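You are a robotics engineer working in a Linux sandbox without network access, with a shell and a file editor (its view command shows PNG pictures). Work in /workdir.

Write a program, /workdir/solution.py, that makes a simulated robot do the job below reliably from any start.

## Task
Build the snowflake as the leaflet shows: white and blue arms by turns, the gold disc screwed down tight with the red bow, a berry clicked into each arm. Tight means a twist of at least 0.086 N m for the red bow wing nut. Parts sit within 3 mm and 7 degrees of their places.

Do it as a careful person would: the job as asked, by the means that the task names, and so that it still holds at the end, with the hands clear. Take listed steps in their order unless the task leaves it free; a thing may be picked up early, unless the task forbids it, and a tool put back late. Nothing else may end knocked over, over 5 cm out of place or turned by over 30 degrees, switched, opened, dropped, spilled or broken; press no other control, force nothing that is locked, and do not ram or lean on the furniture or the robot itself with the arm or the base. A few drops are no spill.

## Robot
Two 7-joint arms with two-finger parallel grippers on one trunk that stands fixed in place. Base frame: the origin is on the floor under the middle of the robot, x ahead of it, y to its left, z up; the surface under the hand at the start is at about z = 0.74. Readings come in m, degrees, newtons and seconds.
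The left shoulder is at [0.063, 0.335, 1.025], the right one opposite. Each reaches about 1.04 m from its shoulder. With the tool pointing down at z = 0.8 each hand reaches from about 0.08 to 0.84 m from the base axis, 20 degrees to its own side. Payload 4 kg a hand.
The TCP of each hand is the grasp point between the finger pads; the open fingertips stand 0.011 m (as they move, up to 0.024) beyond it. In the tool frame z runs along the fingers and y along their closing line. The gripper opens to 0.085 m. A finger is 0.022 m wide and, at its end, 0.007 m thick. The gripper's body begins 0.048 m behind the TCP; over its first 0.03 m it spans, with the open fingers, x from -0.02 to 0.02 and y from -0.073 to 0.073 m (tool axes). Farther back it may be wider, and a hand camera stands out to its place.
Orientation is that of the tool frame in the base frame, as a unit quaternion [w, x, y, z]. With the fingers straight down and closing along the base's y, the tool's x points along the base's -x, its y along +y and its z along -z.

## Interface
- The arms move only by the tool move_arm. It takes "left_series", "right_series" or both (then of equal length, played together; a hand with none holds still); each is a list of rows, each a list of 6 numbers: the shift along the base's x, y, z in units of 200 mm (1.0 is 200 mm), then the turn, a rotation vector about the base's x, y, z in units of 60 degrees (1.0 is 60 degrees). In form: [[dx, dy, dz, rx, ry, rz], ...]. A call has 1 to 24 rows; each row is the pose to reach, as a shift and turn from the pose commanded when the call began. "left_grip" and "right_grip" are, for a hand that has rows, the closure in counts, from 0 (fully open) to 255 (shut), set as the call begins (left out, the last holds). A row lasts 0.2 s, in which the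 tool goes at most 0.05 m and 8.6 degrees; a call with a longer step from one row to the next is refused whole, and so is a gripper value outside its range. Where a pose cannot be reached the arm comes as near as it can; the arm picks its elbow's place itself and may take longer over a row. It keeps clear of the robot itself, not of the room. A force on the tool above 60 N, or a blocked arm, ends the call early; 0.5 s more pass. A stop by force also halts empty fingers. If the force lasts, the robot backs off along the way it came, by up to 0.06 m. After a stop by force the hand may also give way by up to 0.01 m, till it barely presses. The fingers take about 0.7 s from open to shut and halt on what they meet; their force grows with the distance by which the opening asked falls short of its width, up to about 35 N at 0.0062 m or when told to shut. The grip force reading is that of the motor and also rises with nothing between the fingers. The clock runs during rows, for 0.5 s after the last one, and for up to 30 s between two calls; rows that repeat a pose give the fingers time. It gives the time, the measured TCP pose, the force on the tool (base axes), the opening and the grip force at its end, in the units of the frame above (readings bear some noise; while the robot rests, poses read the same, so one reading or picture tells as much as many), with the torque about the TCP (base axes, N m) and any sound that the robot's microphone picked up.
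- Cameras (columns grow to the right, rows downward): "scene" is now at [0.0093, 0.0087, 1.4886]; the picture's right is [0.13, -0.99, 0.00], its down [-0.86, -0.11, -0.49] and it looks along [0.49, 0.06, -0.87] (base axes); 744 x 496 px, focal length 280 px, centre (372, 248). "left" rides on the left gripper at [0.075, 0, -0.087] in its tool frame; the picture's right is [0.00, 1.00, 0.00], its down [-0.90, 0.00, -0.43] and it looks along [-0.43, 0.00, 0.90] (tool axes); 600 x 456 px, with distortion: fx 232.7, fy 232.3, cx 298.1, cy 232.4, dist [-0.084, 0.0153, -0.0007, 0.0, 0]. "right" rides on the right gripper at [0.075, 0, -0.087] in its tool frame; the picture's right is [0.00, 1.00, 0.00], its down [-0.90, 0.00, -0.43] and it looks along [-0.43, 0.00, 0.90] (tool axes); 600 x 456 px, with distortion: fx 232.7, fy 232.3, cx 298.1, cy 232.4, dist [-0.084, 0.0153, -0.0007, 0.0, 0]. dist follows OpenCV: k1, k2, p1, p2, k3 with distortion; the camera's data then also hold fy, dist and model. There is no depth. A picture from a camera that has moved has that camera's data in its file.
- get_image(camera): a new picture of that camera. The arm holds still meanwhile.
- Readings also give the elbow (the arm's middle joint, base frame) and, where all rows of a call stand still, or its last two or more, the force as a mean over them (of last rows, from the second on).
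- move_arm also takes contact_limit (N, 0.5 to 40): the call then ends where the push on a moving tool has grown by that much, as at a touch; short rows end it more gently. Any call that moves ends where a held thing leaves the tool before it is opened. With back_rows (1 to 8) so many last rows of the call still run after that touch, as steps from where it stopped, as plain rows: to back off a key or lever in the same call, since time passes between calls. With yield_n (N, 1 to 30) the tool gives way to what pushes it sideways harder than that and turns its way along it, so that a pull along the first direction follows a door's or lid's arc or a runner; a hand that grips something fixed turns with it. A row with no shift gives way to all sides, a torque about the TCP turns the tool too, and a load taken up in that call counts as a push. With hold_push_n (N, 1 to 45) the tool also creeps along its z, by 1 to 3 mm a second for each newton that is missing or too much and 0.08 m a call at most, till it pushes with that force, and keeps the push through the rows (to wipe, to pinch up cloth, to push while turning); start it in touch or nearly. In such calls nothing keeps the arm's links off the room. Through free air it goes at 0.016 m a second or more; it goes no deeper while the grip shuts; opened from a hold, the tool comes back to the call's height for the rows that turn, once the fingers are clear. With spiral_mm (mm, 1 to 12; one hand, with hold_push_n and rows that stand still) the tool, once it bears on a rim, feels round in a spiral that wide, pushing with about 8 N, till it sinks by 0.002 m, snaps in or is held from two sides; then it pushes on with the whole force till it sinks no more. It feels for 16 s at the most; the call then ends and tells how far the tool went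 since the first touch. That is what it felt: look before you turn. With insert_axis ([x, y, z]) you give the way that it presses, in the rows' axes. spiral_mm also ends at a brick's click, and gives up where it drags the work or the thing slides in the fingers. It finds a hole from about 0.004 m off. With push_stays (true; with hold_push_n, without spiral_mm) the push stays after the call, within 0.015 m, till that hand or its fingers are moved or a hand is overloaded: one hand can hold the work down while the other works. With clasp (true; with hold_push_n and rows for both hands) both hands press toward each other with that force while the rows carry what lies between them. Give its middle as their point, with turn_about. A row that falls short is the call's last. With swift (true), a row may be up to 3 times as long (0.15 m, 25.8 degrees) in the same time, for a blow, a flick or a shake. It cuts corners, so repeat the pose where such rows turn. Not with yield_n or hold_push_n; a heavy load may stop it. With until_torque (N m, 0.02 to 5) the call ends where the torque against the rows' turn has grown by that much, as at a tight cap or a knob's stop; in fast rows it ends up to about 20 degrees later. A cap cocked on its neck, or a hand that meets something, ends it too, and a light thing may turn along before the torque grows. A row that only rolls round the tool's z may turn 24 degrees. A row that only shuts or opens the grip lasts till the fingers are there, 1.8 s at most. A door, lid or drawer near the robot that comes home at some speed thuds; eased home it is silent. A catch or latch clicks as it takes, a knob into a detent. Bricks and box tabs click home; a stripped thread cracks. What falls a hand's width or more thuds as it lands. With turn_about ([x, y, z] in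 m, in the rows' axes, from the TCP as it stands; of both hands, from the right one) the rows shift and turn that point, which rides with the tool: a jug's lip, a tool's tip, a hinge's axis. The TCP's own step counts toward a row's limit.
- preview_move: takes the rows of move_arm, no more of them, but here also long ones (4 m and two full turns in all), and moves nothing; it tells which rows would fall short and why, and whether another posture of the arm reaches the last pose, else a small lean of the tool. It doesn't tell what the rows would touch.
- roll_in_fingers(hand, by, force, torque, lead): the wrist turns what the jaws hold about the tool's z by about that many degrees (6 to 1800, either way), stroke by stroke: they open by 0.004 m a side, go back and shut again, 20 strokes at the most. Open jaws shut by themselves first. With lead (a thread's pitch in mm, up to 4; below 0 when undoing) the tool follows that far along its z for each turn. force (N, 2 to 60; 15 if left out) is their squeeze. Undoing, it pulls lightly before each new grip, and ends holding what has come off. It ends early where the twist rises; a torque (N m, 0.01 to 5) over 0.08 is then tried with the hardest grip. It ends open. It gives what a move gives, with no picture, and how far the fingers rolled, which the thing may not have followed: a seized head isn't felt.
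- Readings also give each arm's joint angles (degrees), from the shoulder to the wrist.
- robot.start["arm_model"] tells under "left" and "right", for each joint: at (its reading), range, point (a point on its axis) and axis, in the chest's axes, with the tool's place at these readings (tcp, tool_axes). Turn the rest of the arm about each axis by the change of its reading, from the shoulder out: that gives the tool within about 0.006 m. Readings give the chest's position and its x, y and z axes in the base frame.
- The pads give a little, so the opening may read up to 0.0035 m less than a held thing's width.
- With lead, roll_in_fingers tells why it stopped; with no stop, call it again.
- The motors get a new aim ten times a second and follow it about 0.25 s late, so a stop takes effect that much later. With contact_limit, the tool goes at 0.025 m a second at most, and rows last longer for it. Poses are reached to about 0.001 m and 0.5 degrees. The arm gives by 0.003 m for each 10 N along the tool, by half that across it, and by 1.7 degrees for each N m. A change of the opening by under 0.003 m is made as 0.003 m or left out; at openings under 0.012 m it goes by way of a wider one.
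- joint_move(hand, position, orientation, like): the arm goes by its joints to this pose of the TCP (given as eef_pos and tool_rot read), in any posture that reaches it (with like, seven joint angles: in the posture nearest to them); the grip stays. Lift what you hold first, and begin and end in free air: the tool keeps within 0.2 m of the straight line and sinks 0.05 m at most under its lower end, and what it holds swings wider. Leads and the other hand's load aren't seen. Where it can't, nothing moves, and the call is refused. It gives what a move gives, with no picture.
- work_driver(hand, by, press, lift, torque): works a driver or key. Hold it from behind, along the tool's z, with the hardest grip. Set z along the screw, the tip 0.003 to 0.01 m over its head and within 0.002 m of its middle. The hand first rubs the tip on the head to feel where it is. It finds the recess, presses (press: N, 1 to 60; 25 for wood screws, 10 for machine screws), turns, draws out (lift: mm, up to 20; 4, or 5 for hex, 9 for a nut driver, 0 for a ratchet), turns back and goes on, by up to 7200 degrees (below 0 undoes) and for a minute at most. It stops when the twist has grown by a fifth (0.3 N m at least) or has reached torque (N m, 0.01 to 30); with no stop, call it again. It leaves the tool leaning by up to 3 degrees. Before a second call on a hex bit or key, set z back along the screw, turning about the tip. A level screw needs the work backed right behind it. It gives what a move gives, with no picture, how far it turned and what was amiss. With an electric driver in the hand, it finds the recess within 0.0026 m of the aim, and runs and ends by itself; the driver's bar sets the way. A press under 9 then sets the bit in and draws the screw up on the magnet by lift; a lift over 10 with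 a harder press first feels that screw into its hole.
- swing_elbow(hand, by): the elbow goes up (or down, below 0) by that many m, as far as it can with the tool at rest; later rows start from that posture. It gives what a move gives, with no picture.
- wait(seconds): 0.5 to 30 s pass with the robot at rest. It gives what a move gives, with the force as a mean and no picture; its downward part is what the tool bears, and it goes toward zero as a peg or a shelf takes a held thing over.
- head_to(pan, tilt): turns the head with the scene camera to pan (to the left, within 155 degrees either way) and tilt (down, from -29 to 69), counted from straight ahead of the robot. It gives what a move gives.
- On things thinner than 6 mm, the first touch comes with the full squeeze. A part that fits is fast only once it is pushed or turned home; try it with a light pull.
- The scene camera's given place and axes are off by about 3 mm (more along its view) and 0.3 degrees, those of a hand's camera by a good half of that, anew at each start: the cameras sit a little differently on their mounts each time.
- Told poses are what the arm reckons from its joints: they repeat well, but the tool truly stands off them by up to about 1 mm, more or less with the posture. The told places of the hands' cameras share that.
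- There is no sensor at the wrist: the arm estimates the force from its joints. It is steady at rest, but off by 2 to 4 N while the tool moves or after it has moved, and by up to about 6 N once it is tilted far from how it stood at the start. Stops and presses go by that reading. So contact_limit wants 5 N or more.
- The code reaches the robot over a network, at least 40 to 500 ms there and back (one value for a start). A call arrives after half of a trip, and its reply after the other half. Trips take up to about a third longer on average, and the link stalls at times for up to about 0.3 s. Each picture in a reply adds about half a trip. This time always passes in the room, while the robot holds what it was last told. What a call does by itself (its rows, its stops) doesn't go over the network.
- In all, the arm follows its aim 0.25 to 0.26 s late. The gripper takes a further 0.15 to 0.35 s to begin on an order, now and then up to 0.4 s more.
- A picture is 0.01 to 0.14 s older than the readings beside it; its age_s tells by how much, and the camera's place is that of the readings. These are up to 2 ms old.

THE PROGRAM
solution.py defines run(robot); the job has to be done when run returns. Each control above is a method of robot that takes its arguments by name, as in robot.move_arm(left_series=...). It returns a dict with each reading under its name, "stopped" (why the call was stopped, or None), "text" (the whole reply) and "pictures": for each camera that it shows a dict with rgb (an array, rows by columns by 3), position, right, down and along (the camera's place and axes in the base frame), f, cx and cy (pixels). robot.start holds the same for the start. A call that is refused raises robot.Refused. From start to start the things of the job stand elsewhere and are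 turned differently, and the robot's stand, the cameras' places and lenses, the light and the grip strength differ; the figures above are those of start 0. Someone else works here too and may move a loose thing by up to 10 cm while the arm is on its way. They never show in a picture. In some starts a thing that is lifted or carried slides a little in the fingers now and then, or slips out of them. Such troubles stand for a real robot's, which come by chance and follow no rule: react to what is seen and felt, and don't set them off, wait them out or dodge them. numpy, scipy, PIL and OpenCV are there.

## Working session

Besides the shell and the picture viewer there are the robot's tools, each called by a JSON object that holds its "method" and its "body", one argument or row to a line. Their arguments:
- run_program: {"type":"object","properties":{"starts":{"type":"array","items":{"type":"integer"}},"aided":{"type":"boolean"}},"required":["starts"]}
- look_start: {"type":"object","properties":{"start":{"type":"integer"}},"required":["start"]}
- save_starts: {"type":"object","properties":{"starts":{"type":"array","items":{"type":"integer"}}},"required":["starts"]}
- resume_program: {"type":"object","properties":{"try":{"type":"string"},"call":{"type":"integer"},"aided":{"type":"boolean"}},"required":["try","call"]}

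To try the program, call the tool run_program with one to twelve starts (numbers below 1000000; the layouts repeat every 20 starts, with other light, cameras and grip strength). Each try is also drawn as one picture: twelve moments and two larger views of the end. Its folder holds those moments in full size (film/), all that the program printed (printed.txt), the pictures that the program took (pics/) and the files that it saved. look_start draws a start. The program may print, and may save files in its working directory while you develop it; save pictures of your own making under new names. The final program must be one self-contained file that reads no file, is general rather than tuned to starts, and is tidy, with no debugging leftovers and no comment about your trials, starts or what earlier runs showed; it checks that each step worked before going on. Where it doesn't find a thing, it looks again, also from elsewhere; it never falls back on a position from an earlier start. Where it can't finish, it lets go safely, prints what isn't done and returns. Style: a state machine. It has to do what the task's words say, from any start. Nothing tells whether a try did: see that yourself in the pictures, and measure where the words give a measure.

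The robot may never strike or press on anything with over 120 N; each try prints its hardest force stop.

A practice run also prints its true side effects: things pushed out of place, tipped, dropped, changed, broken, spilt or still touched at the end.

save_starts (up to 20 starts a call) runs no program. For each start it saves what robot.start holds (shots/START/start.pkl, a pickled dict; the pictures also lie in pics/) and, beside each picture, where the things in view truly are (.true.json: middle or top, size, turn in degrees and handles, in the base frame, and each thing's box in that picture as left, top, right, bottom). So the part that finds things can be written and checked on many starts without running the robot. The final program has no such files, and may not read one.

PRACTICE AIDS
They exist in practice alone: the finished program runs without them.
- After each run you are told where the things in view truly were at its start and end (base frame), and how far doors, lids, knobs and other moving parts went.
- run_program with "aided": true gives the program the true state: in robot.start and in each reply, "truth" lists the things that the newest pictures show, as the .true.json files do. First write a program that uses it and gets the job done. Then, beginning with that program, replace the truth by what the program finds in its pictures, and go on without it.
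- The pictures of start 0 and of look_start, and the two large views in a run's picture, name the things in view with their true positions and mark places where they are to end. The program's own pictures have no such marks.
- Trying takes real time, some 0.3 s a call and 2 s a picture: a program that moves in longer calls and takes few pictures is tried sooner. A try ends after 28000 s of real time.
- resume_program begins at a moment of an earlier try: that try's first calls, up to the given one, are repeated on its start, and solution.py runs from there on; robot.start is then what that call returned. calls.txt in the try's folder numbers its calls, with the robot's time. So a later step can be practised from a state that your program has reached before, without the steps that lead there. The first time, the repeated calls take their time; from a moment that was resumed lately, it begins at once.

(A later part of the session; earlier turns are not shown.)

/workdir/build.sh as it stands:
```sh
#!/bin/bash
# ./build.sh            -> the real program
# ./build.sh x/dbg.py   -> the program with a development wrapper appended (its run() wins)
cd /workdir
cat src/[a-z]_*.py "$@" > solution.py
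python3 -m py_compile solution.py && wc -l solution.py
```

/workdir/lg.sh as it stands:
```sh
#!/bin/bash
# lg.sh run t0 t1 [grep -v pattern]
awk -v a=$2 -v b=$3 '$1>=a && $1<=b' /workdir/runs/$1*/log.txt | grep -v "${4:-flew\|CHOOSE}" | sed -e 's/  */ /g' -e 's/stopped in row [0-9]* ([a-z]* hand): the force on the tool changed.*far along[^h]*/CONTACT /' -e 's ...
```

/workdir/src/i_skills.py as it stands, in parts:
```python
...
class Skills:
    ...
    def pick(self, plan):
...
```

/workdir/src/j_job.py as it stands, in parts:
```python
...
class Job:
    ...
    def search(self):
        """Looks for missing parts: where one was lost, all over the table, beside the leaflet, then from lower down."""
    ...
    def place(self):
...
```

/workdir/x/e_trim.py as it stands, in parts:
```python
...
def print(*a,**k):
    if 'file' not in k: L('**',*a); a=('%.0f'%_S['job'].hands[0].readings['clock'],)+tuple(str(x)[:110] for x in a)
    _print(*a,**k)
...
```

View /workdir/o.png

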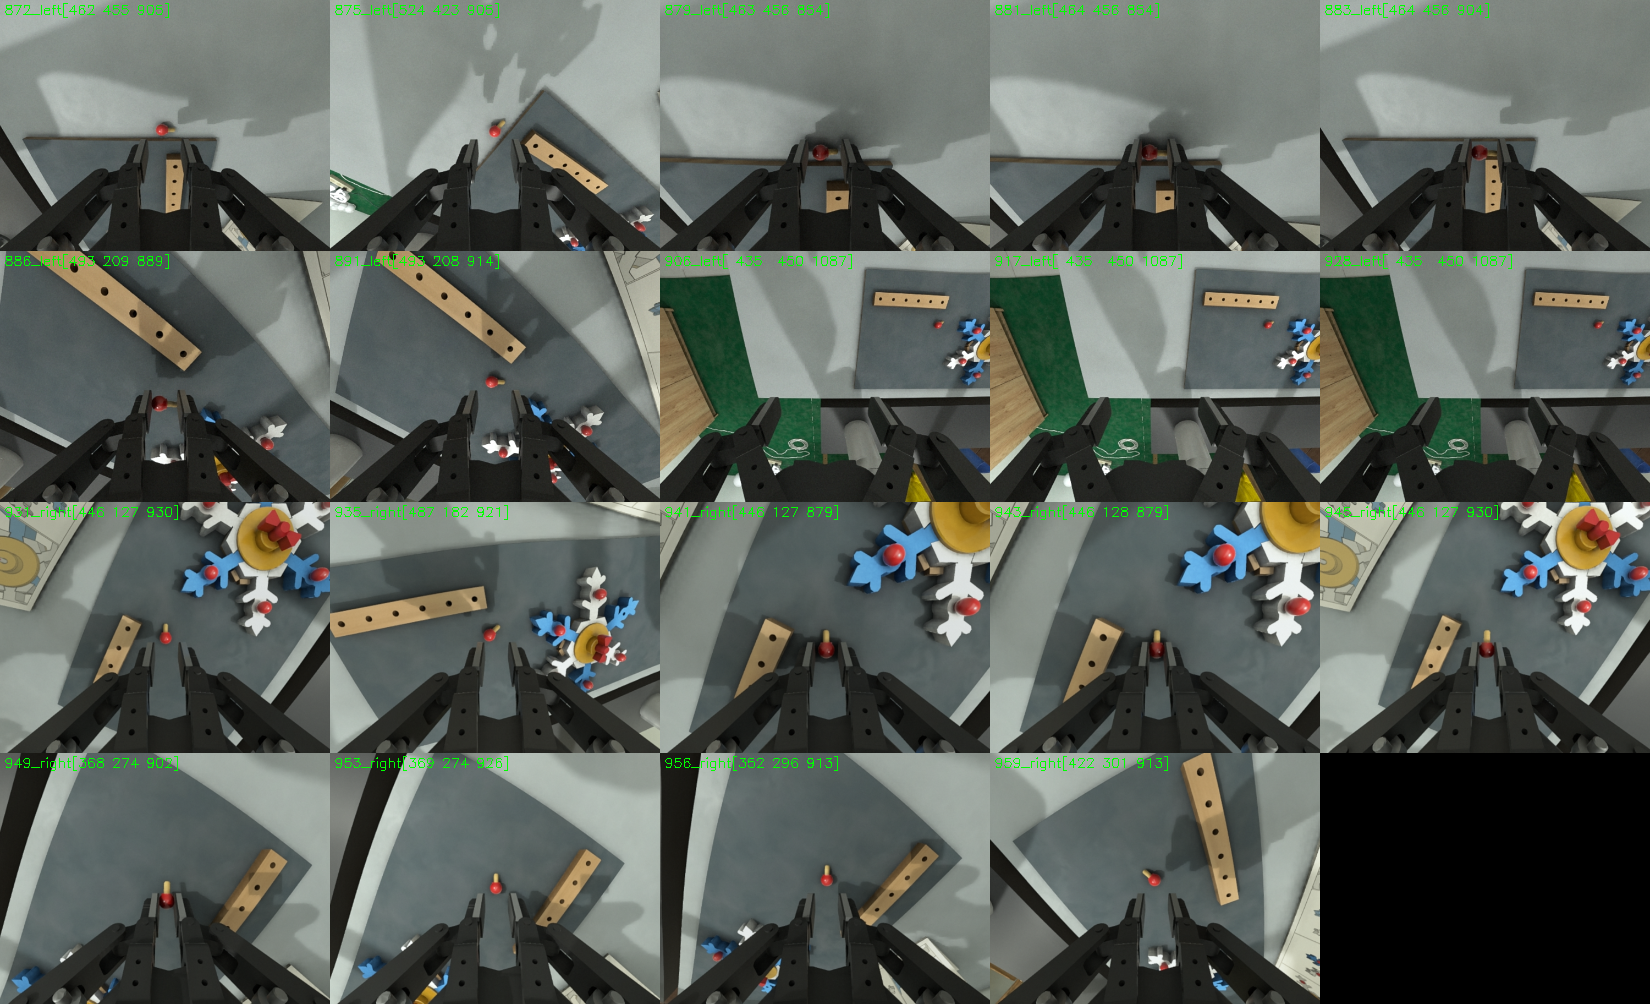

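```bash
cd /workdir && for r in 033 036 039 042 044 045 050 051; do echo -n "$r pick:"; cat runs/${r}_*/printed.txt | grep -c "pick.*left the tool"; echo -n "    place:"; cat runs/${r}_*/printed.txt | grep -c "place.*left the tool"; done; grep -l "pick.*left the tool" runs/0[345]*/printed.txt; for f in $(grep -l "pick.*left the tool" runs/0[34]*/log.txt); do grep -B7 "pick.*left the tool" $f | sed -e 's/  */ /g' | grep "grip\|\*\*" | cut -c1-110; done | head -60
```

```text
033 pick:2
    place:3
036 pick:3
    place:5
039 pick:2
    place:1
042 pick:2
    place:1
044 pick:1
    place:0
045 pick:1
    place:0
050 pick:0
    place:6
051 pick:7
    place:1
runs/033_start102/printed.txt
runs/033_start104/printed.txt
runs/036_start123/printed.txt
runs/036_start125/printed.txt
runs/039_start148/printed.txt
runs/039_start150/printed.txt
runs/042_start155/printed.txt
runs/042_start158/printed.txt
runs/044_start169/printed.txt
runs/045_start187/printed.txt
runs/051_start200/printed.txt
runs/051_start203/printed.txt
runs/051_start204/printed.txt
 149.3 grip 48.0 -> 48.4 1.1
 150.3 grip 45.0 -> 40.8 13.3
 151.5 ** pick: the left hand fell short: stopped in row 4 (left hand): the held thing left the tool; the comm
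 243.1 grip 48.0 -> 48.4 0.5
 244.2 grip 45.0 -> 45.6 2.4
 245.3 ** pick: the right hand fell short: stopped in row 3 (right hand): the held thing left the tool; the co
 249.7 grip 48.0 -> 48.1 0.0
 251.8 grip 45.0 -> 42.9 15.4
 252.8 ** pick: the right hand fell short: stopped in row 1 (right hand): the held thing left the tool; the co
 329.6 grip 48.0 -> 48.1 0.6
 330.7 grip 45.0 -> 45.5 0.9
 331.8 ** pick: the right hand fell short: stopped in row 3 (right hand): the held thing left the tool; the co
 311.8 grip 48.0 -> 48.1 0.0
 313.0 grip 45.0 -> 45.5 1.2
 315.1 ** pick: the right hand fell short: stopped in row 4 (right hand): the held thing left the tool; the co
 305.2 grip 48.0 -> 48.4 0.6
 306.5 grip 45.0 -> 39.6 12.0
 307.2 ** pick: the left hand fell short: stopped in row 1 (left hand): the held thing left the tool; the comm
 476.4 grip 39.0 -> 42.0 17.5
 478.4 ** pick: the right hand fell short: stopped in row 4 (right hand): the held thing left the tool; the co
 339.3 grip 48.0 -> 48.0 0.3
 340.6 grip 45.0 -> 43.2 15.9
 341.5 ** pick: the right hand fell short: stopped in row 2 (right hand): the held thing left the tool; the co
 152.7 grip 48.0 -> 48.4 0.8
 155.0 grip 45.0 -> 44.4 1.5
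 157.2 ** pick: the right hand fell short: stopped in row 4 (right hand): the held thing left the tool; the co
1546.8 grip 12.0 -> 15.6 19.0
1548.6 ** pick: the right hand fell short: stopped in row 4 (right hand): the held thing left the tool; the co
 220.8 grip 48.0 -> 48.0 0.3
 222.8 grip 45.0 -> 45.5 1.7
 223.7 ** pick: the right hand fell short: stopped in row 1 (right hand): the held thing left the tool; the co
```

```bash
cd /workdir && ./build.sh x/dbg.py
```

```text
2377 solution.py
```

{"method": "run_program", "body": {
  "starts": [200,203,204],
  "aided": true
}}

```text
start 200: the program ran to its end; ended at 1180 s after 923 calls; force stops 0; side effects: none; picture: runs/052_start200/film.png
truly, at the start (base frame, m): white snowflake arm middle [0.359, 0.386, 0.749], turned 97.0 degrees; blue snowflake arm middle [0.36, 0.235, 0.758], turned -90.0 degrees; white snowflake arm middle [0.36, 0.165, 0.758], turned -90.0 degrees; blue snowflake arm middle [0.346, -0.116, 0.758], turned -147.0 degrees; white snowflake arm middle [0.359, -0.235, 0.758], turned -90.0 degrees; blue snowflake arm middle [0.318, -0.333, 0.758], turned -173.0 degrees; gold cover disc middle [0.48, -0.19, 0.756], turned -90.0 degrees; red berry peg middle [0.464, 0.376, 0.746], turned 86.0 degrees; red berry peg middle [0.502, 0.276, 0.757], turned 70.0 degrees; red berry peg middle [0.58, 0.321, 0.746], turned -148.0 degrees; red berry peg middle [0.476, -0.054, 0.757], turned -78.0 degrees; red berry peg middle [0.416, -0.079, 0.757], turned 156.0 degrees; red berry peg middle [0.478, 0.175, 0.765], turned -90.0 degrees; red bow wing nut middle [0.501, -0.264, 0.756], turned 73.0 degrees; snowflake hub middle [0.378, 0.0, 0.769], turned -90.0 degrees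; snowflake work board middle [0.388, 0.0, 0.751], turned -90.0 degrees
truly, at the end (base frame, m): white snowflake arm middle [0.342, -0.063, 0.758], turned 150.0 degrees; blue snowflake arm middle [0.307, 0.0, 0.758], turned 90.0 degrees; white snowflake arm middle [0.342, 0.062, 0.758], turned 30.0 degrees; blue snowflake arm middle [0.414, 0.062, 0.758], turned -29.0 degrees; white snowflake arm middle [0.45, 0.0, 0.758], turned -90.0 degrees; blue snowflake arm middle [0.414, -0.063, 0.758], turned -150.0 degrees; gold cover disc middle [0.378, -0.001, 0.774], turned -87.0 degrees; red berry peg middle [0.338, -0.07, 0.769], turned -46.0 degrees; red berry peg middle [0.419, -0.07, 0.769], turned -165.0 degrees; red berry peg middle [0.337, 0.069, 0.769], turned -65.0 degrees; red berry peg middle [0.418, 0.069, 0.769], turned -75.0 degrees; red berry peg middle [0.298, 0.0, 0.769], turned -143.0 degrees; red berry peg middle [0.458, 0.0, 0.769], turned -84.0 degrees; red bow wing nut middle [0.378, -0.001, 0.788], turned -157.0 degrees
202 place: the left hand fell short: stopped in row 7 (left hand): the held thing left the tool; the commanded pos
252 pick: the left hand fell short: stopped in row 2 (left hand): the held thing left the tool; the commanded pose
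1179 The snowflake is built.
cpu 118

start 203: the program ran to its end; ended at 1094 s after 798 calls; force stops 0; side effects: none; picture: runs/052_start203/film.png
truly, at the start (base frame, m): white snowflake arm middle [0.41, 0.297, 0.758], turned -10.0 degrees; blue snowflake arm middle [0.359, 0.185, 0.758], turned -90.0 degrees; white snowflake arm middle [0.359, 0.115, 0.758], turned -90.0 degrees; blue snowflake arm middle [0.311, -0.183, 0.758], turned 155.0 degrees; white snowflake arm middle [0.36, -0.285, 0.758], turned -90.0 degrees; blue snowflake arm middle [0.333, -0.372, 0.758], turned -123.0 degrees; gold cover disc middle [0.46, -0.249, 0.756], turned -173.0 degrees; red berry peg middle [0.288, 0.244, 0.757], turned -150.0 degrees; red berry peg middle [0.478, 0.245, 0.765], turned -90.0 degrees; red berry peg middle [0.559, 0.248, 0.746], turned -33.0 degrees; red berry peg middle [0.513, 0.199, 0.757], turned 38.0 degrees; red berry peg middle [0.478, 0.155, 0.765], turned -90.0 degrees; red berry peg middle [0.527, 0.162, 0.757], turned -37.0 degrees; red bow wing nut middle [0.442, -0.423, 0.752], turned -150.0 degrees; snowflake leaflet middle [0.696, -0.055, 0.873], turned -103.0 degrees; snowflake hub middle [0.378, -0.05, 0.769], turned -90.0 degrees
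truly, at the end (base frame, m): white snowflake arm middle [0.451, -0.052, 0.758], turned -91.0 degrees; blue snowflake arm middle [0.413, -0.113, 0.758], turned -151.0 degrees; white snowflake arm middle [0.344, 0.012, 0.758], turned 30.0 degrees; blue snowflake arm middle [0.416, 0.011, 0.758], turned -31.0 degrees; white snowflake arm middle [0.341, -0.112, 0.758], turned 147.0 degrees; blue snowflake arm middle [0.306, -0.05, 0.758], turned 89.0 degrees; gold cover disc middle [0.379, -0.051, 0.774], turned -175.0 degrees; red berry peg middle [0.417, -0.121, 0.769], turned 32.0 degrees; red berry peg middle [0.42, 0.019, 0.769], turned -91.0 degrees; red berry peg middle [0.336, -0.119, 0.769], turned -46.0 degrees; red berry peg middle [0.339, 0.019, 0.77], turned 114.0 degrees; red berry peg middle [0.46, -0.052, 0.769], turned -89.0 degrees; red berry peg middle [0.298, -0.05, 0.77], turned -120.0 degrees; red bow wing nut middle [0.378, -0.051, 0.788], turned -41.0 degrees
252 pick: the right hand fell short: stopped in row 3 (right hand): the held thing left the tool; the commanded po
1092 The snowflake is built.
cpu 79

start 204: the program ran to its end; ended at 1358 s after 798 calls; force stops 0; side effects: none; picture: runs/052_start204/film.png
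truly, at the start (base frame, m): white snowflake arm middle [0.396, 0.333, 0.753], turned 119.0 degrees; blue snowflake arm middle [0.359, 0.185, 0.758], turned -90.0 degrees; white snowflake arm middle [0.36, 0.115, 0.758], turned -90.0 degrees; blue snowflake arm middle [0.304, -0.162, 0.758], turned -10.0 degrees; white snowflake arm middle [0.359, -0.285, 0.758], turned -90.0 degrees; blue snowflake arm middle [0.425, -0.387, 0.758], turned -3.0 degrees; gold cover disc middle [0.48, -0.24, 0.756], turned -90.0 degrees; red berry peg middle [0.277, 0.181, 0.757], turned 151.0 degrees; red berry peg middle [0.478, 0.245, 0.765], turned -90.0 degrees; red berry peg middle [0.552, 0.243, 0.747], turned -172.0 degrees; red berry peg middle [0.478, 0.185, 0.765], turned -90.0 degrees; red berry peg middle [0.434, 0.2, 0.757], turned 65.0 degrees; red berry peg middle [0.478, 0.125, 0.765], turned -90.0 degrees; red bow wing nut middle [0.318, -0.407, 0.756], turned -75.0 degrees; snowflake leaflet middle [0.663, -0.013, 0.873], turned -93.0 degrees; snowflake hub middle [0.378, -0.05, 0.769], turned -90.0 degrees
truly, at the end (base frame, m): white snowflake arm middle [0.452, -0.052, 0.758], turned -92.0 degrees; blue snowflake arm middle [0.306, -0.049, 0.758], turned 89.0 degrees; white snowflake arm middle [0.343, 0.012, 0.758], turned 30.0 degrees; blue snowflake arm middle [0.416, 0.011, 0.758], turned -31.0 degrees; white snowflake arm middle [0.342, -0.113, 0.758], turned 150.0 degrees; blue snowflake arm middle [0.414, -0.113, 0.758], turned -150.0 degrees; gold cover disc middle [0.379, -0.051, 0.774], turned -96.0 degrees; red berry peg middle [0.338, -0.12, 0.769], turned 46.0 degrees; red berry peg middle [0.339, 0.019, 0.769], turned -89.0 degrees;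 red berry peg middle [0.418, -0.12, 0.77], turned -65.0 degrees; red berry peg middle [0.42, 0.019, 0.769], turned -89.0 degrees; red berry peg middle [0.298, -0.049, 0.769], turned 147.0 degrees; red berry peg middle [0.46, -0.053, 0.769], turned -90.0 degrees; red bow wing nut middle [0.379, -0.05, 0.788], turned 8.0 degrees
1355 The snowflake is built.
cpu 90
```

```bash
cd /workdir && for r in 200 203 204; do echo == $r; grep -A3 "grip 45.0" runs/052_start$r/log.txt | grep "grip 45\|held \|\*\*" | sed -e 's/  */ /g' | cut -c1-130; done; W=150 ./lg.sh 052_start200 190 206; W=150 ./lg.sh 052_start200 244 256; W=150 ./lg.sh 052_start203 244 256
```

```text
== 200
 89.5 grip 45.0 -> 45.1 0.8
 90.9 held [-0.6 -0.4 6.2] ypr[-179.9 -0.6 -179.6] m 0.97 [0.97 0.88]
 139.3 grip 45.0 -> 45.1 1.3
 140.7 held [ 0.5 -0.2 6. ] ypr[-179.8 -0.3 179.9] m 0.96 [0.96 0.94]
 170.9 grip 45.0 -> 45.6 3.0
 172.2 held [ 1.7 -0.2 5.8] ypr[ 0.2 -0.1 179.8] m 0.91 [0.94 0.56]
 198.4 grip 45.0 -> 44.9 1.3
 199.8 held [ 1.8 -0.2 14.9] ypr[-179.9 -0.2 -179.7] m 0.97 [0.97 1. ]
 219.6 grip 45.0 -> 45.1 1.1
 220.9 held [ 0.9 -0.2 14.6] ypr[ 179.7 -0. -179.8] m 0.99 [1. 0.94]
 251.4 grip 45.0 -> 44.4 7.2
 252.2 ** pick: the left hand fell short: stopped in row 2 (left hand): the held thing left the tool; the commanded pose is now th
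 275.2 grip 45.0 -> 45.6 1.7
 276.6 held [ 2.5 -0.1 5.4] ypr[ 0.4 0.4 -179.9] m 0.97 [0.97 0.88]
 309.8 grip 45.0 -> 45.6 1.2
 311.2 held [ 0.2 -0.3 4.9] ypr[-179.5 -0.5 -179.9] m 0.92 [0.93 0.81]
 396.6 grip 45.0 -> 45.1 1.6
 398.0 held [-0.7 -0.2 5.7] ypr[-180. 0.1 179.7] m 0.83 [0.81 1. ]
== 203
 105.4 grip 45.0 -> 45.1 1.9
 106.9 held [-0.3 -0.2 6.2] ypr[ 180. -0.3 -179.8] m 0.86 [0.86 0.81]
 135.3 grip 45.0 -> 45.6 0.5
 136.7 held [-0.6 -0.2 5.8] ypr[-179.2 -0.3 -179.8] m 0.99 [1. 0.81]
 170.2 grip 45.0 -> 45.1 1.0
 171.7 held [ 0.5 -0.1 6.2] ypr[-179.8 -0.3 -180. ] m 0.93 [0.93 0.94]
 214.0 grip 45.0 -> 44.8 1.4
 215.5 held [0.5 0.1 5.8] ypr[ 0.3 0.3 -179.7] m 0.98 [0.98 0.88]
 250.6 grip 45.0 -> 45.6 1.1
 251.8 ** pick: the right hand fell short: stopped in row 3 (right hand): the held thing left the tool; the commanded pose is now 
 292.5 grip 45.0 -> 45.1 1.4
 294.0 held [-1.1 -0.2 7.2] ypr[ 180. -0.2 -179.9] m 0.95 [0.95 1. ]
 327.9 grip 45.0 -> 45.1 1.2
 329.4 held [-3.5 -0.1 9.2] ypr[ 0.3 13.3 179.9] m 0.93 [0.93 1. ]
== 204
 110.0 grip 45.0 -> 45.2 1.7
 111.8 held [ 0.1 -0.8 9.4] ypr[-179.3 0.2 179.9] m 0.97 [0.97 0.88]
 151.3 grip 45.0 -> 43.2 1.8
 153.0 held [-1.1 -0.9 6.4] ypr[-179.2 -0.3 -179.7] m 0.98 [0.98 0.94]
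 191.0 grip 45.0 -> 43.2 2.2
 192.8 held [-1.4 -0.8 6.1] ypr[-179.9 -0.2 179.5] m 0.91 [0.92 0.69]
 236.9 grip 45.0 -> 43.6 2.3
 238.6 held [ 1.4 -0.9 6. ] ypr[ 0.9 -0. 179.7] m 0.96 [0.97 0.75]
 286.1 grip 45.0 -> 43.6 2.0
 287.9 held [-0. -0.9 6.6] ypr[-179.3 0.5 -179.8] m 0.95 [0.96 0.94]
 332.2 grip 45.0 -> 43.6 2.1
 333.9 held [-1.2 -0.8 6. ] ypr[-179.7 0.6 179.7] m 0.91 [0.93 0.56]
 385.4 grip 45.0 -> 43.6 1.6
 387.1 held [-1. -0.9 6.5] ypr[-179.3 -0.2 -179.8] m 0.97 [0.96 1. ]
 190.1 look 34 call 128 left [358.8 384.2 823.4] ypr[61.7 -0. 179.9] gap 0.0571
 190.1 revised white [361.4 386.6 757.1] ypr[-173. -0.4 -0.2] t0 m 1.00 [1. 1.]
 190.1 plan white [361.4 386.6 757.1] ypr[-173. -0.4 -0.2] d0.17 left cost 4.2 g2.2 key ('arm', 4) tool [361.5 386.6 772.1] ypr[7. 0.4 -179.8] place [
 190.1 PICK call 128 cpu 25
 195.8 sink 27.9 of 28.0 [-0.4 1.6 2.4] None 
 195.8 look 35 call 132 left [359.8 386.4 771.9] ypr[7.1 0.5 -179.8] gap 0.0571
 197.1 grip 48.0 -> 48.5 0.7
 198.4 grip 45.0 -> 44.9 1.3
 199.8 look 36 call 136 left [360.4 386.3 822.2] ypr[7. 0.4 -179.9] gap 0.0449
 199.8 held [1.8 -0.2 14.9] ypr[-179.9 -0.2 -179.7] m 0.97 [0.97 1. ]
 199.8 PLACE call 136 cpu 25
 202.1 ** place: the left hand fell short: stopped in row 7 (left hand): the held thing left the tool; the commanded pose is now the measured one
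 202.1 RECOVER call 138 cpu 25
 203.0 look 37 call 140 left [351.9 208.6 834.4] ypr[28. 0. -179.5] gap 0.0444
 203.0 saw whi[358, 301, 767]t0 blu[358, 235, 767]t0 ber[477, 176, 770]t0 missing []
 203.0 plan white [358.2 301.4 767.1] ypr[-176. 0.1 0.3] d0.17 left cost 4.2 g2.2 key ('arm', 4) tool [358.2 301.5 782.1] ypr[4. -0.1 179.7] place [34
 203.0 APPROACH call 140 cpu 27
 248.9 sink 27.8 of 28.0 [-0.6 1. 1.1] None 
 248.9 look 47 call 174 left [357.2 -165.9 771.8] ypr[179.7 0.4 -180. ] gap 0.0569
 250.2 grip 48.0 -> 48.0 0.1
 251.4 grip 45.0 -> 44.4 7.2
 252.2 ** pick: the left hand fell short: stopped in row 2 (left hand): the held thing left the tool; the commanded pose is now the measured one
 252.2 RECOVER call 177 cpu 30
 253.4 look 48 call 179 left [356.9 -166. 835.1] ypr[179.7 0.4 -179.9] gap 0.0449
 253.4 saw blu[357, -166, 767]t0 blu[317, -330, 767]t0 dis[479, -190, 749]t1 missing []
 253.4 plan blue [356.6 -166.4 767.1] ypr[-0.5 -0.2 -0.1] d0.17 left cost 1.8 g1.0 key ('arm', 1) tool [356.6 -166.4 773.1] ypr[-0.5 -0.2 179.9] place
 253.4 APPROACH call 179 cpu 32
 248.0 sink 29.0 of 28.0 [-2.1 -0.5 -0.2] None 
 248.0 look 40 call 158 right [356.9 185.2 772.4] ypr[-179.9 -0. 179.9] gap 0.0567
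 249.5 grip 48.0 -> 48.1 0.9
 250.6 grip 45.0 -> 45.6 1.1
 251.8 ** pick: the right hand fell short: stopped in row 3 (right hand): the held thing left the tool; the commanded pose is now the measured one
 251.8 RECOVER call 161 cpu 26
 253.1 look 41 call 163 right [357.1 185.3 834.8] ypr[-179.9 0. 179.9] gap 0.0451
 253.1 held [0. -0. 14.4] ypr[-179.6 -0.5 -179.6] m 0.96 [0.97 0.81]
 253.1 saw ber[293, 247, 757]t90 ber[477, 156, 770]t0 missing ['blue']
 253.1 PLACE call 163 cpu 27
```

```bash
cd /workdir && cat > x/q22.py <<'E'
import re,glob,numpy as np
rows=[]
for f in sorted(glob.glob('/workdir/runs/0[345]*/log.txt')):
    Ls=[re.sub(r'\s+',' ',l) for l in open(f)]
    for i,l in enumerate(Ls):
        m=re.search(r'grip 45.0 -> (\S+) (\S+)',l)
        if not m: continue
        out='ok'; plan=next(x for x in Ls[i::-1] if ' plan ' in x); g=float(re.search(r' g(\S+) key',plan)[1])
        for x in Ls[i+1:i+60]:
            if '**' in x: out='drop' if 'left the tool' in x or 'fingers' in x else 'sit' if 'sit' in x or 'slot' in x else 'other'; break
            if ' CHOOSE' in x: break
        rows.append((f.split('/')[-2],float(m[1]),float(m[2]),g,out))
print(len(rows))
gap=np.array([r[1] for r in rows]); F=np.array([r[2] for r in rows]); o=np.array([r[4] for r in rows]); G=np.array([r[3] for r in rows])
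for name,v,b in (('gap',gap,[0,42,43.5,44.5,45,45.3,45.6,50]),('F',F,[-1,0.5,1,2,4,8,12,40]),('g',G,[-1,.1,.9,1.1,2,3,9])):
    for a,c in zip(b,b[1:]):
        k=(v>=a)&(v<c); print(name,a,c,k.sum(),'drop',(o[k]=='drop').sum(),'sit',(o[k]=='sit').sum())
for r in rows:
    if r[4] in('drop','sit'): print(r)
E
python3 x/q22.py
```

```text
599
gap 0 42 3 drop 2 sit 0
gap 42 43.5 46 drop 3 sit 0
gap 43.5 44.5 205 drop 5 sit 0
gap 44.5 45 158 drop 2 sit 1
gap 45 45.3 105 drop 1 sit 1
gap 45.3 45.6 36 drop 3 sit 0
gap 45.6 50 46 drop 3 sit 0
F -1 0.5 6 drop 1 sit 1
F 0.5 1 80 drop 1 sit 0
F 1 2 423 drop 9 sit 1
F 2 4 84 drop 3 sit 0
F 4 8 1 drop 1 sit 0
F 8 12 0 drop 0 sit 0
F 12 40 5 drop 4 sit 0
g -1 0.1 307 drop 9 sit 0
g 0.1 0.9 37 drop 1 sit 0
g 0.9 1.1 168 drop 4 sit 0
g 1.1 2 23 drop 0 sit 0
g 2 3 53 drop 5 sit 0
g 3 9 11 drop 0 sit 2
('033_start102', 40.8, 13.3, 0.0, 'drop')
('033_start102', 44.0, 1.8, 0.0, 'drop')
('033_start104', 45.6, 2.4, 0.8, 'drop')
('036_start123', 42.9, 15.4, 0.0, 'drop')
('036_start123', 45.5, 0.9, 2.9, 'drop')
('036_start125', 45.5, 1.2, 2.9, 'drop')
('039_start144', 43.5, 2.4, 0.0, 'drop')
('039_start148', 39.6, 12.0, 1.0, 'drop')
('042_start155', 43.2, 15.9, 2.0, 'drop')
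('042_start158', 44.4, 1.5, 1.0, 'drop')
('044_start166', 45.2, 1.0, 2.2, 'drop')
('044_start175', 44.5, 1.3, 3.2, 'sit')
('045_start187', 45.5, 1.7, 0.0, 'drop')
('050_start193', 45.1, 0.1, 3.2, 'sit')
('050_start193', 45.6, 0.4, 0.0, 'drop')
('050_start195', 44.5, 1.8, 1.0, 'drop')
('050_start197', 44.1, 1.8, 0.0, 'drop')
('050_start198', 43.2, 2.4, 1.0, 'drop')
('052_start200', 44.9, 1.3, 2.2, 'drop')
('052_start200', 44.4, 7.2, 0.0, 'drop')
('052_start203', 45.6, 1.1, 0.0, 'drop')
```

```bash
cd /workdir && cat > x/q23.py <<'E'
import re,glob,numpy as np,collections
for f in sorted(glob.glob('/workdir/runs/0[45]*/log.txt'))[-40:]:
    D=collections.defaultdict(list); h=None
    for l in open(f):
        l=re.sub(r'\s+',' ',l)
        m=re.search(r'look \d+ call \d+ (\w+)',l)
        if m: h=m[1][0]
        m=re.search(r'grip (45|48|57).0 -> (\S+) (\S+)',l)
        if m: D[h,m[1]].append(float(m[2]))
    print(f.split('/')[-2][-3:],' | '.join(f"{h} "+' '.join('%.1f'%np.mean(D[h,k]) if D[h,k] else '-' for k in('57','48'))+' '+str(D[h,'45']) for h in 'lr'))
E
python3 x/q23.py; grep -h "squeezes\|48 \* MM, 4" old/src_0*/g_plan.py | grep "yield Grasp(tool, opening" | sort | uniq -c
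```

```text
167 l 56.9 48.2 [44.0, 44.3, 44.0] | r 56.9 48.2 [44.0, 44.3, 44.0]
168 l 56.8 48.4 [44.9] | r 57.0 48.2 [44.9, 45.1, 44.9, 45.1, 44.9, 45.1]
169 l 56.8 48.0 [44.0, 42.9, 45.5] | r 56.5 48.3 [45.5, 45.1, 42.9]
171 l 57.3 48.9 [44.4] | r 57.1 48.1 [44.4, 44.4, 44.0, 45.6, 44.4, 44.4]
172 l 56.7 48.3 [43.7, 45.1, 45.5] | r 56.8 48.3 [43.7, 43.0, 43.0]
173 l 56.9 47.4 [46.0, 44.8, 44.5] | r 56.9 48.4 [44.8, 44.5, 44.8]
174 l - - [] | r 56.9 48.2 [43.9, 44.5, 43.9, 44.5, 43.9, 44.5]
175 l 57.0 48.1 [44.0, 44.5] | r 56.9 48.1 [44.0, 44.5, 44.0, 44.5, 44.8, 44.5]
176 l 56.7 48.3 [45.1, 44.8] | r 56.8 48.2 [45.1, 44.8, 45.1, 44.8]
169 l 56.9 48.0 [44.4, 45.5, 43.1] | r 57.0 48.3 [43.1, 43.6, 43.1]
177 l 56.6 48.2 [43.9, 44.9] | r 56.8 48.1 [43.9, 44.4, 44.4, 43.9, 44.9]
178 l 56.6 48.1 [44.7, 44.4, 44.7, 45.3] | r 56.7 47.0 [45.9, 45.3]
179 l 57.0 48.4 [43.2, 44.1, 43.5, 45.5, 45.5] | r 57.0 47.2 [44.7, 43.5]
180 l 56.9 48.5 [44.4, 44.4, 44.8, 44.4, 44.4] | r 57.0 48.3 [44.4, 44.8, 44.4]
181 l 57.2 48.8 [43.2] | r 56.7 48.1 [43.2, 45.2, 43.9, 45.6, 45.6, 43.9]
182 l 56.9 48.3 [43.9, 44.5, 43.9, 44.5, 43.9] | r 56.7 48.4 [43.9]
183 l 57.1 48.5 [44.3, 44.3, 44.3, 44.3] | r 57.0 48.3 [44.3, 44.3, 45.6]
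184 l 56.8 47.5 [45.1, 44.8, 45.1, 45.1] | r 56.5 48.1 [45.1, 44.8, 45.1]
185 l 57.1 48.5 [44.4, 44.4, 44.4, 44.4, 44.4] | r - 48.4 [44.4, 44.4]
186 l 56.8 48.3 [45.3] | r 56.9 48.1 [45.3, 45.3, 45.3, 44.9, 45.5]
187 l 56.9 48.4 [44.5, 45.2, 44.7] | r 57.0 48.3 [45.2, 45.5, 44.7]
180 l - - [] | r - - []
180 l - - [] | r - - []
180 l - - [] | r - - []
180 l - - [] | r - - []
180 l 57.0 48.4 [44.4, 45.2] | r 56.8 48.2 [44.4, 44.8, 44.8, 44.4, 44.4]
188 l 56.8 48.3 [45.2, 44.0] | r 56.9 48.3 [45.2, 45.6, 45.6, 43.2, 43.2]
189 l 56.7 48.0 [44.0, 43.5, 44.4] | r 57.0 47.5 [44.4, 44.0, 43.5]
190 l 57.0 48.3 [44.8] | r 57.1 48.0 [44.8, 45.1, 43.2, 43.2, 41.9, 45.1]
191 l 56.8 48.4 [43.2] | r 56.8 48.0 [44.4, 44.1, 45.2, 43.5, 44.4]
192 l 56.8 48.5 [45.2, 45.2] | r 56.8 48.2 [45.2, 44.7, 45.2, 44.7]
193 l 56.5 48.5 [45.1, 45.6, 45.6] | r 56.3 48.0 [45.6, 43.5, 45.6, 45.6]
194 l 56.7 48.4 [45.0] | r 56.8 48.2 [45.0, 45.3, 45.0, 45.3, 45.0]
195 l 56.8 48.3 [44.1, 44.5, 44.9] | r 56.9 48.0 [44.9, 44.5, 45.2, 45.2, 44.9]
196 l 56.8 48.6 [45.6, 45.2] | r 57.1 48.1 [45.2, 45.2, 45.6, 45.2]
197 l 57.0 48.5 [43.1, 44.1] | r 56.9 48.3 [42.8, 44.5, 43.1, 45.2, 44.1, 43.1]
198 l 56.9 48.5 [43.2] | r 56.9 48.2 [43.2, 43.7, 45.6, 43.2, 44.9, 43.7]
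200 l 57.0 48.3 [45.1, 45.6, 44.9, 45.1, 44.4, 45.6] | r 57.1 48.0 [45.1, 45.6, 45.1]
203 l 56.8 48.4 [45.1, 45.6, 45.1, 45.1] | r 56.7 48.2 [44.8, 45.6, 45.1]
204 l 57.0 48.5 [45.2, 43.2, 43.2, 43.6] | r 57.2 48.4 [43.6, 43.6, 43.6]
      3                 yield Grasp(tool, opening * MM, (48 * MM, 45 * MM), (38 * MM, 49 * MM), cost + extra, True)
      5                 yield Grasp(tool, opening * MM, (48 * MM, 45 * MM), (38 * MM, 49 * MM), cost + extra, True,
```

```bash
cd /workdir && ./build.sh && cmp solution.py old/solution_051.py && echo "same as the file of run 051"; awk 'length>120' solution.py | wc -l; tail -5 solution.py
```

```text
2308 solution.py
same as the file of run 051
0
        print("Not done: " + "; ".join(undone) + "." if undone else "The snowflake is built.")


def run(robot):
    Job(robot).run()
```

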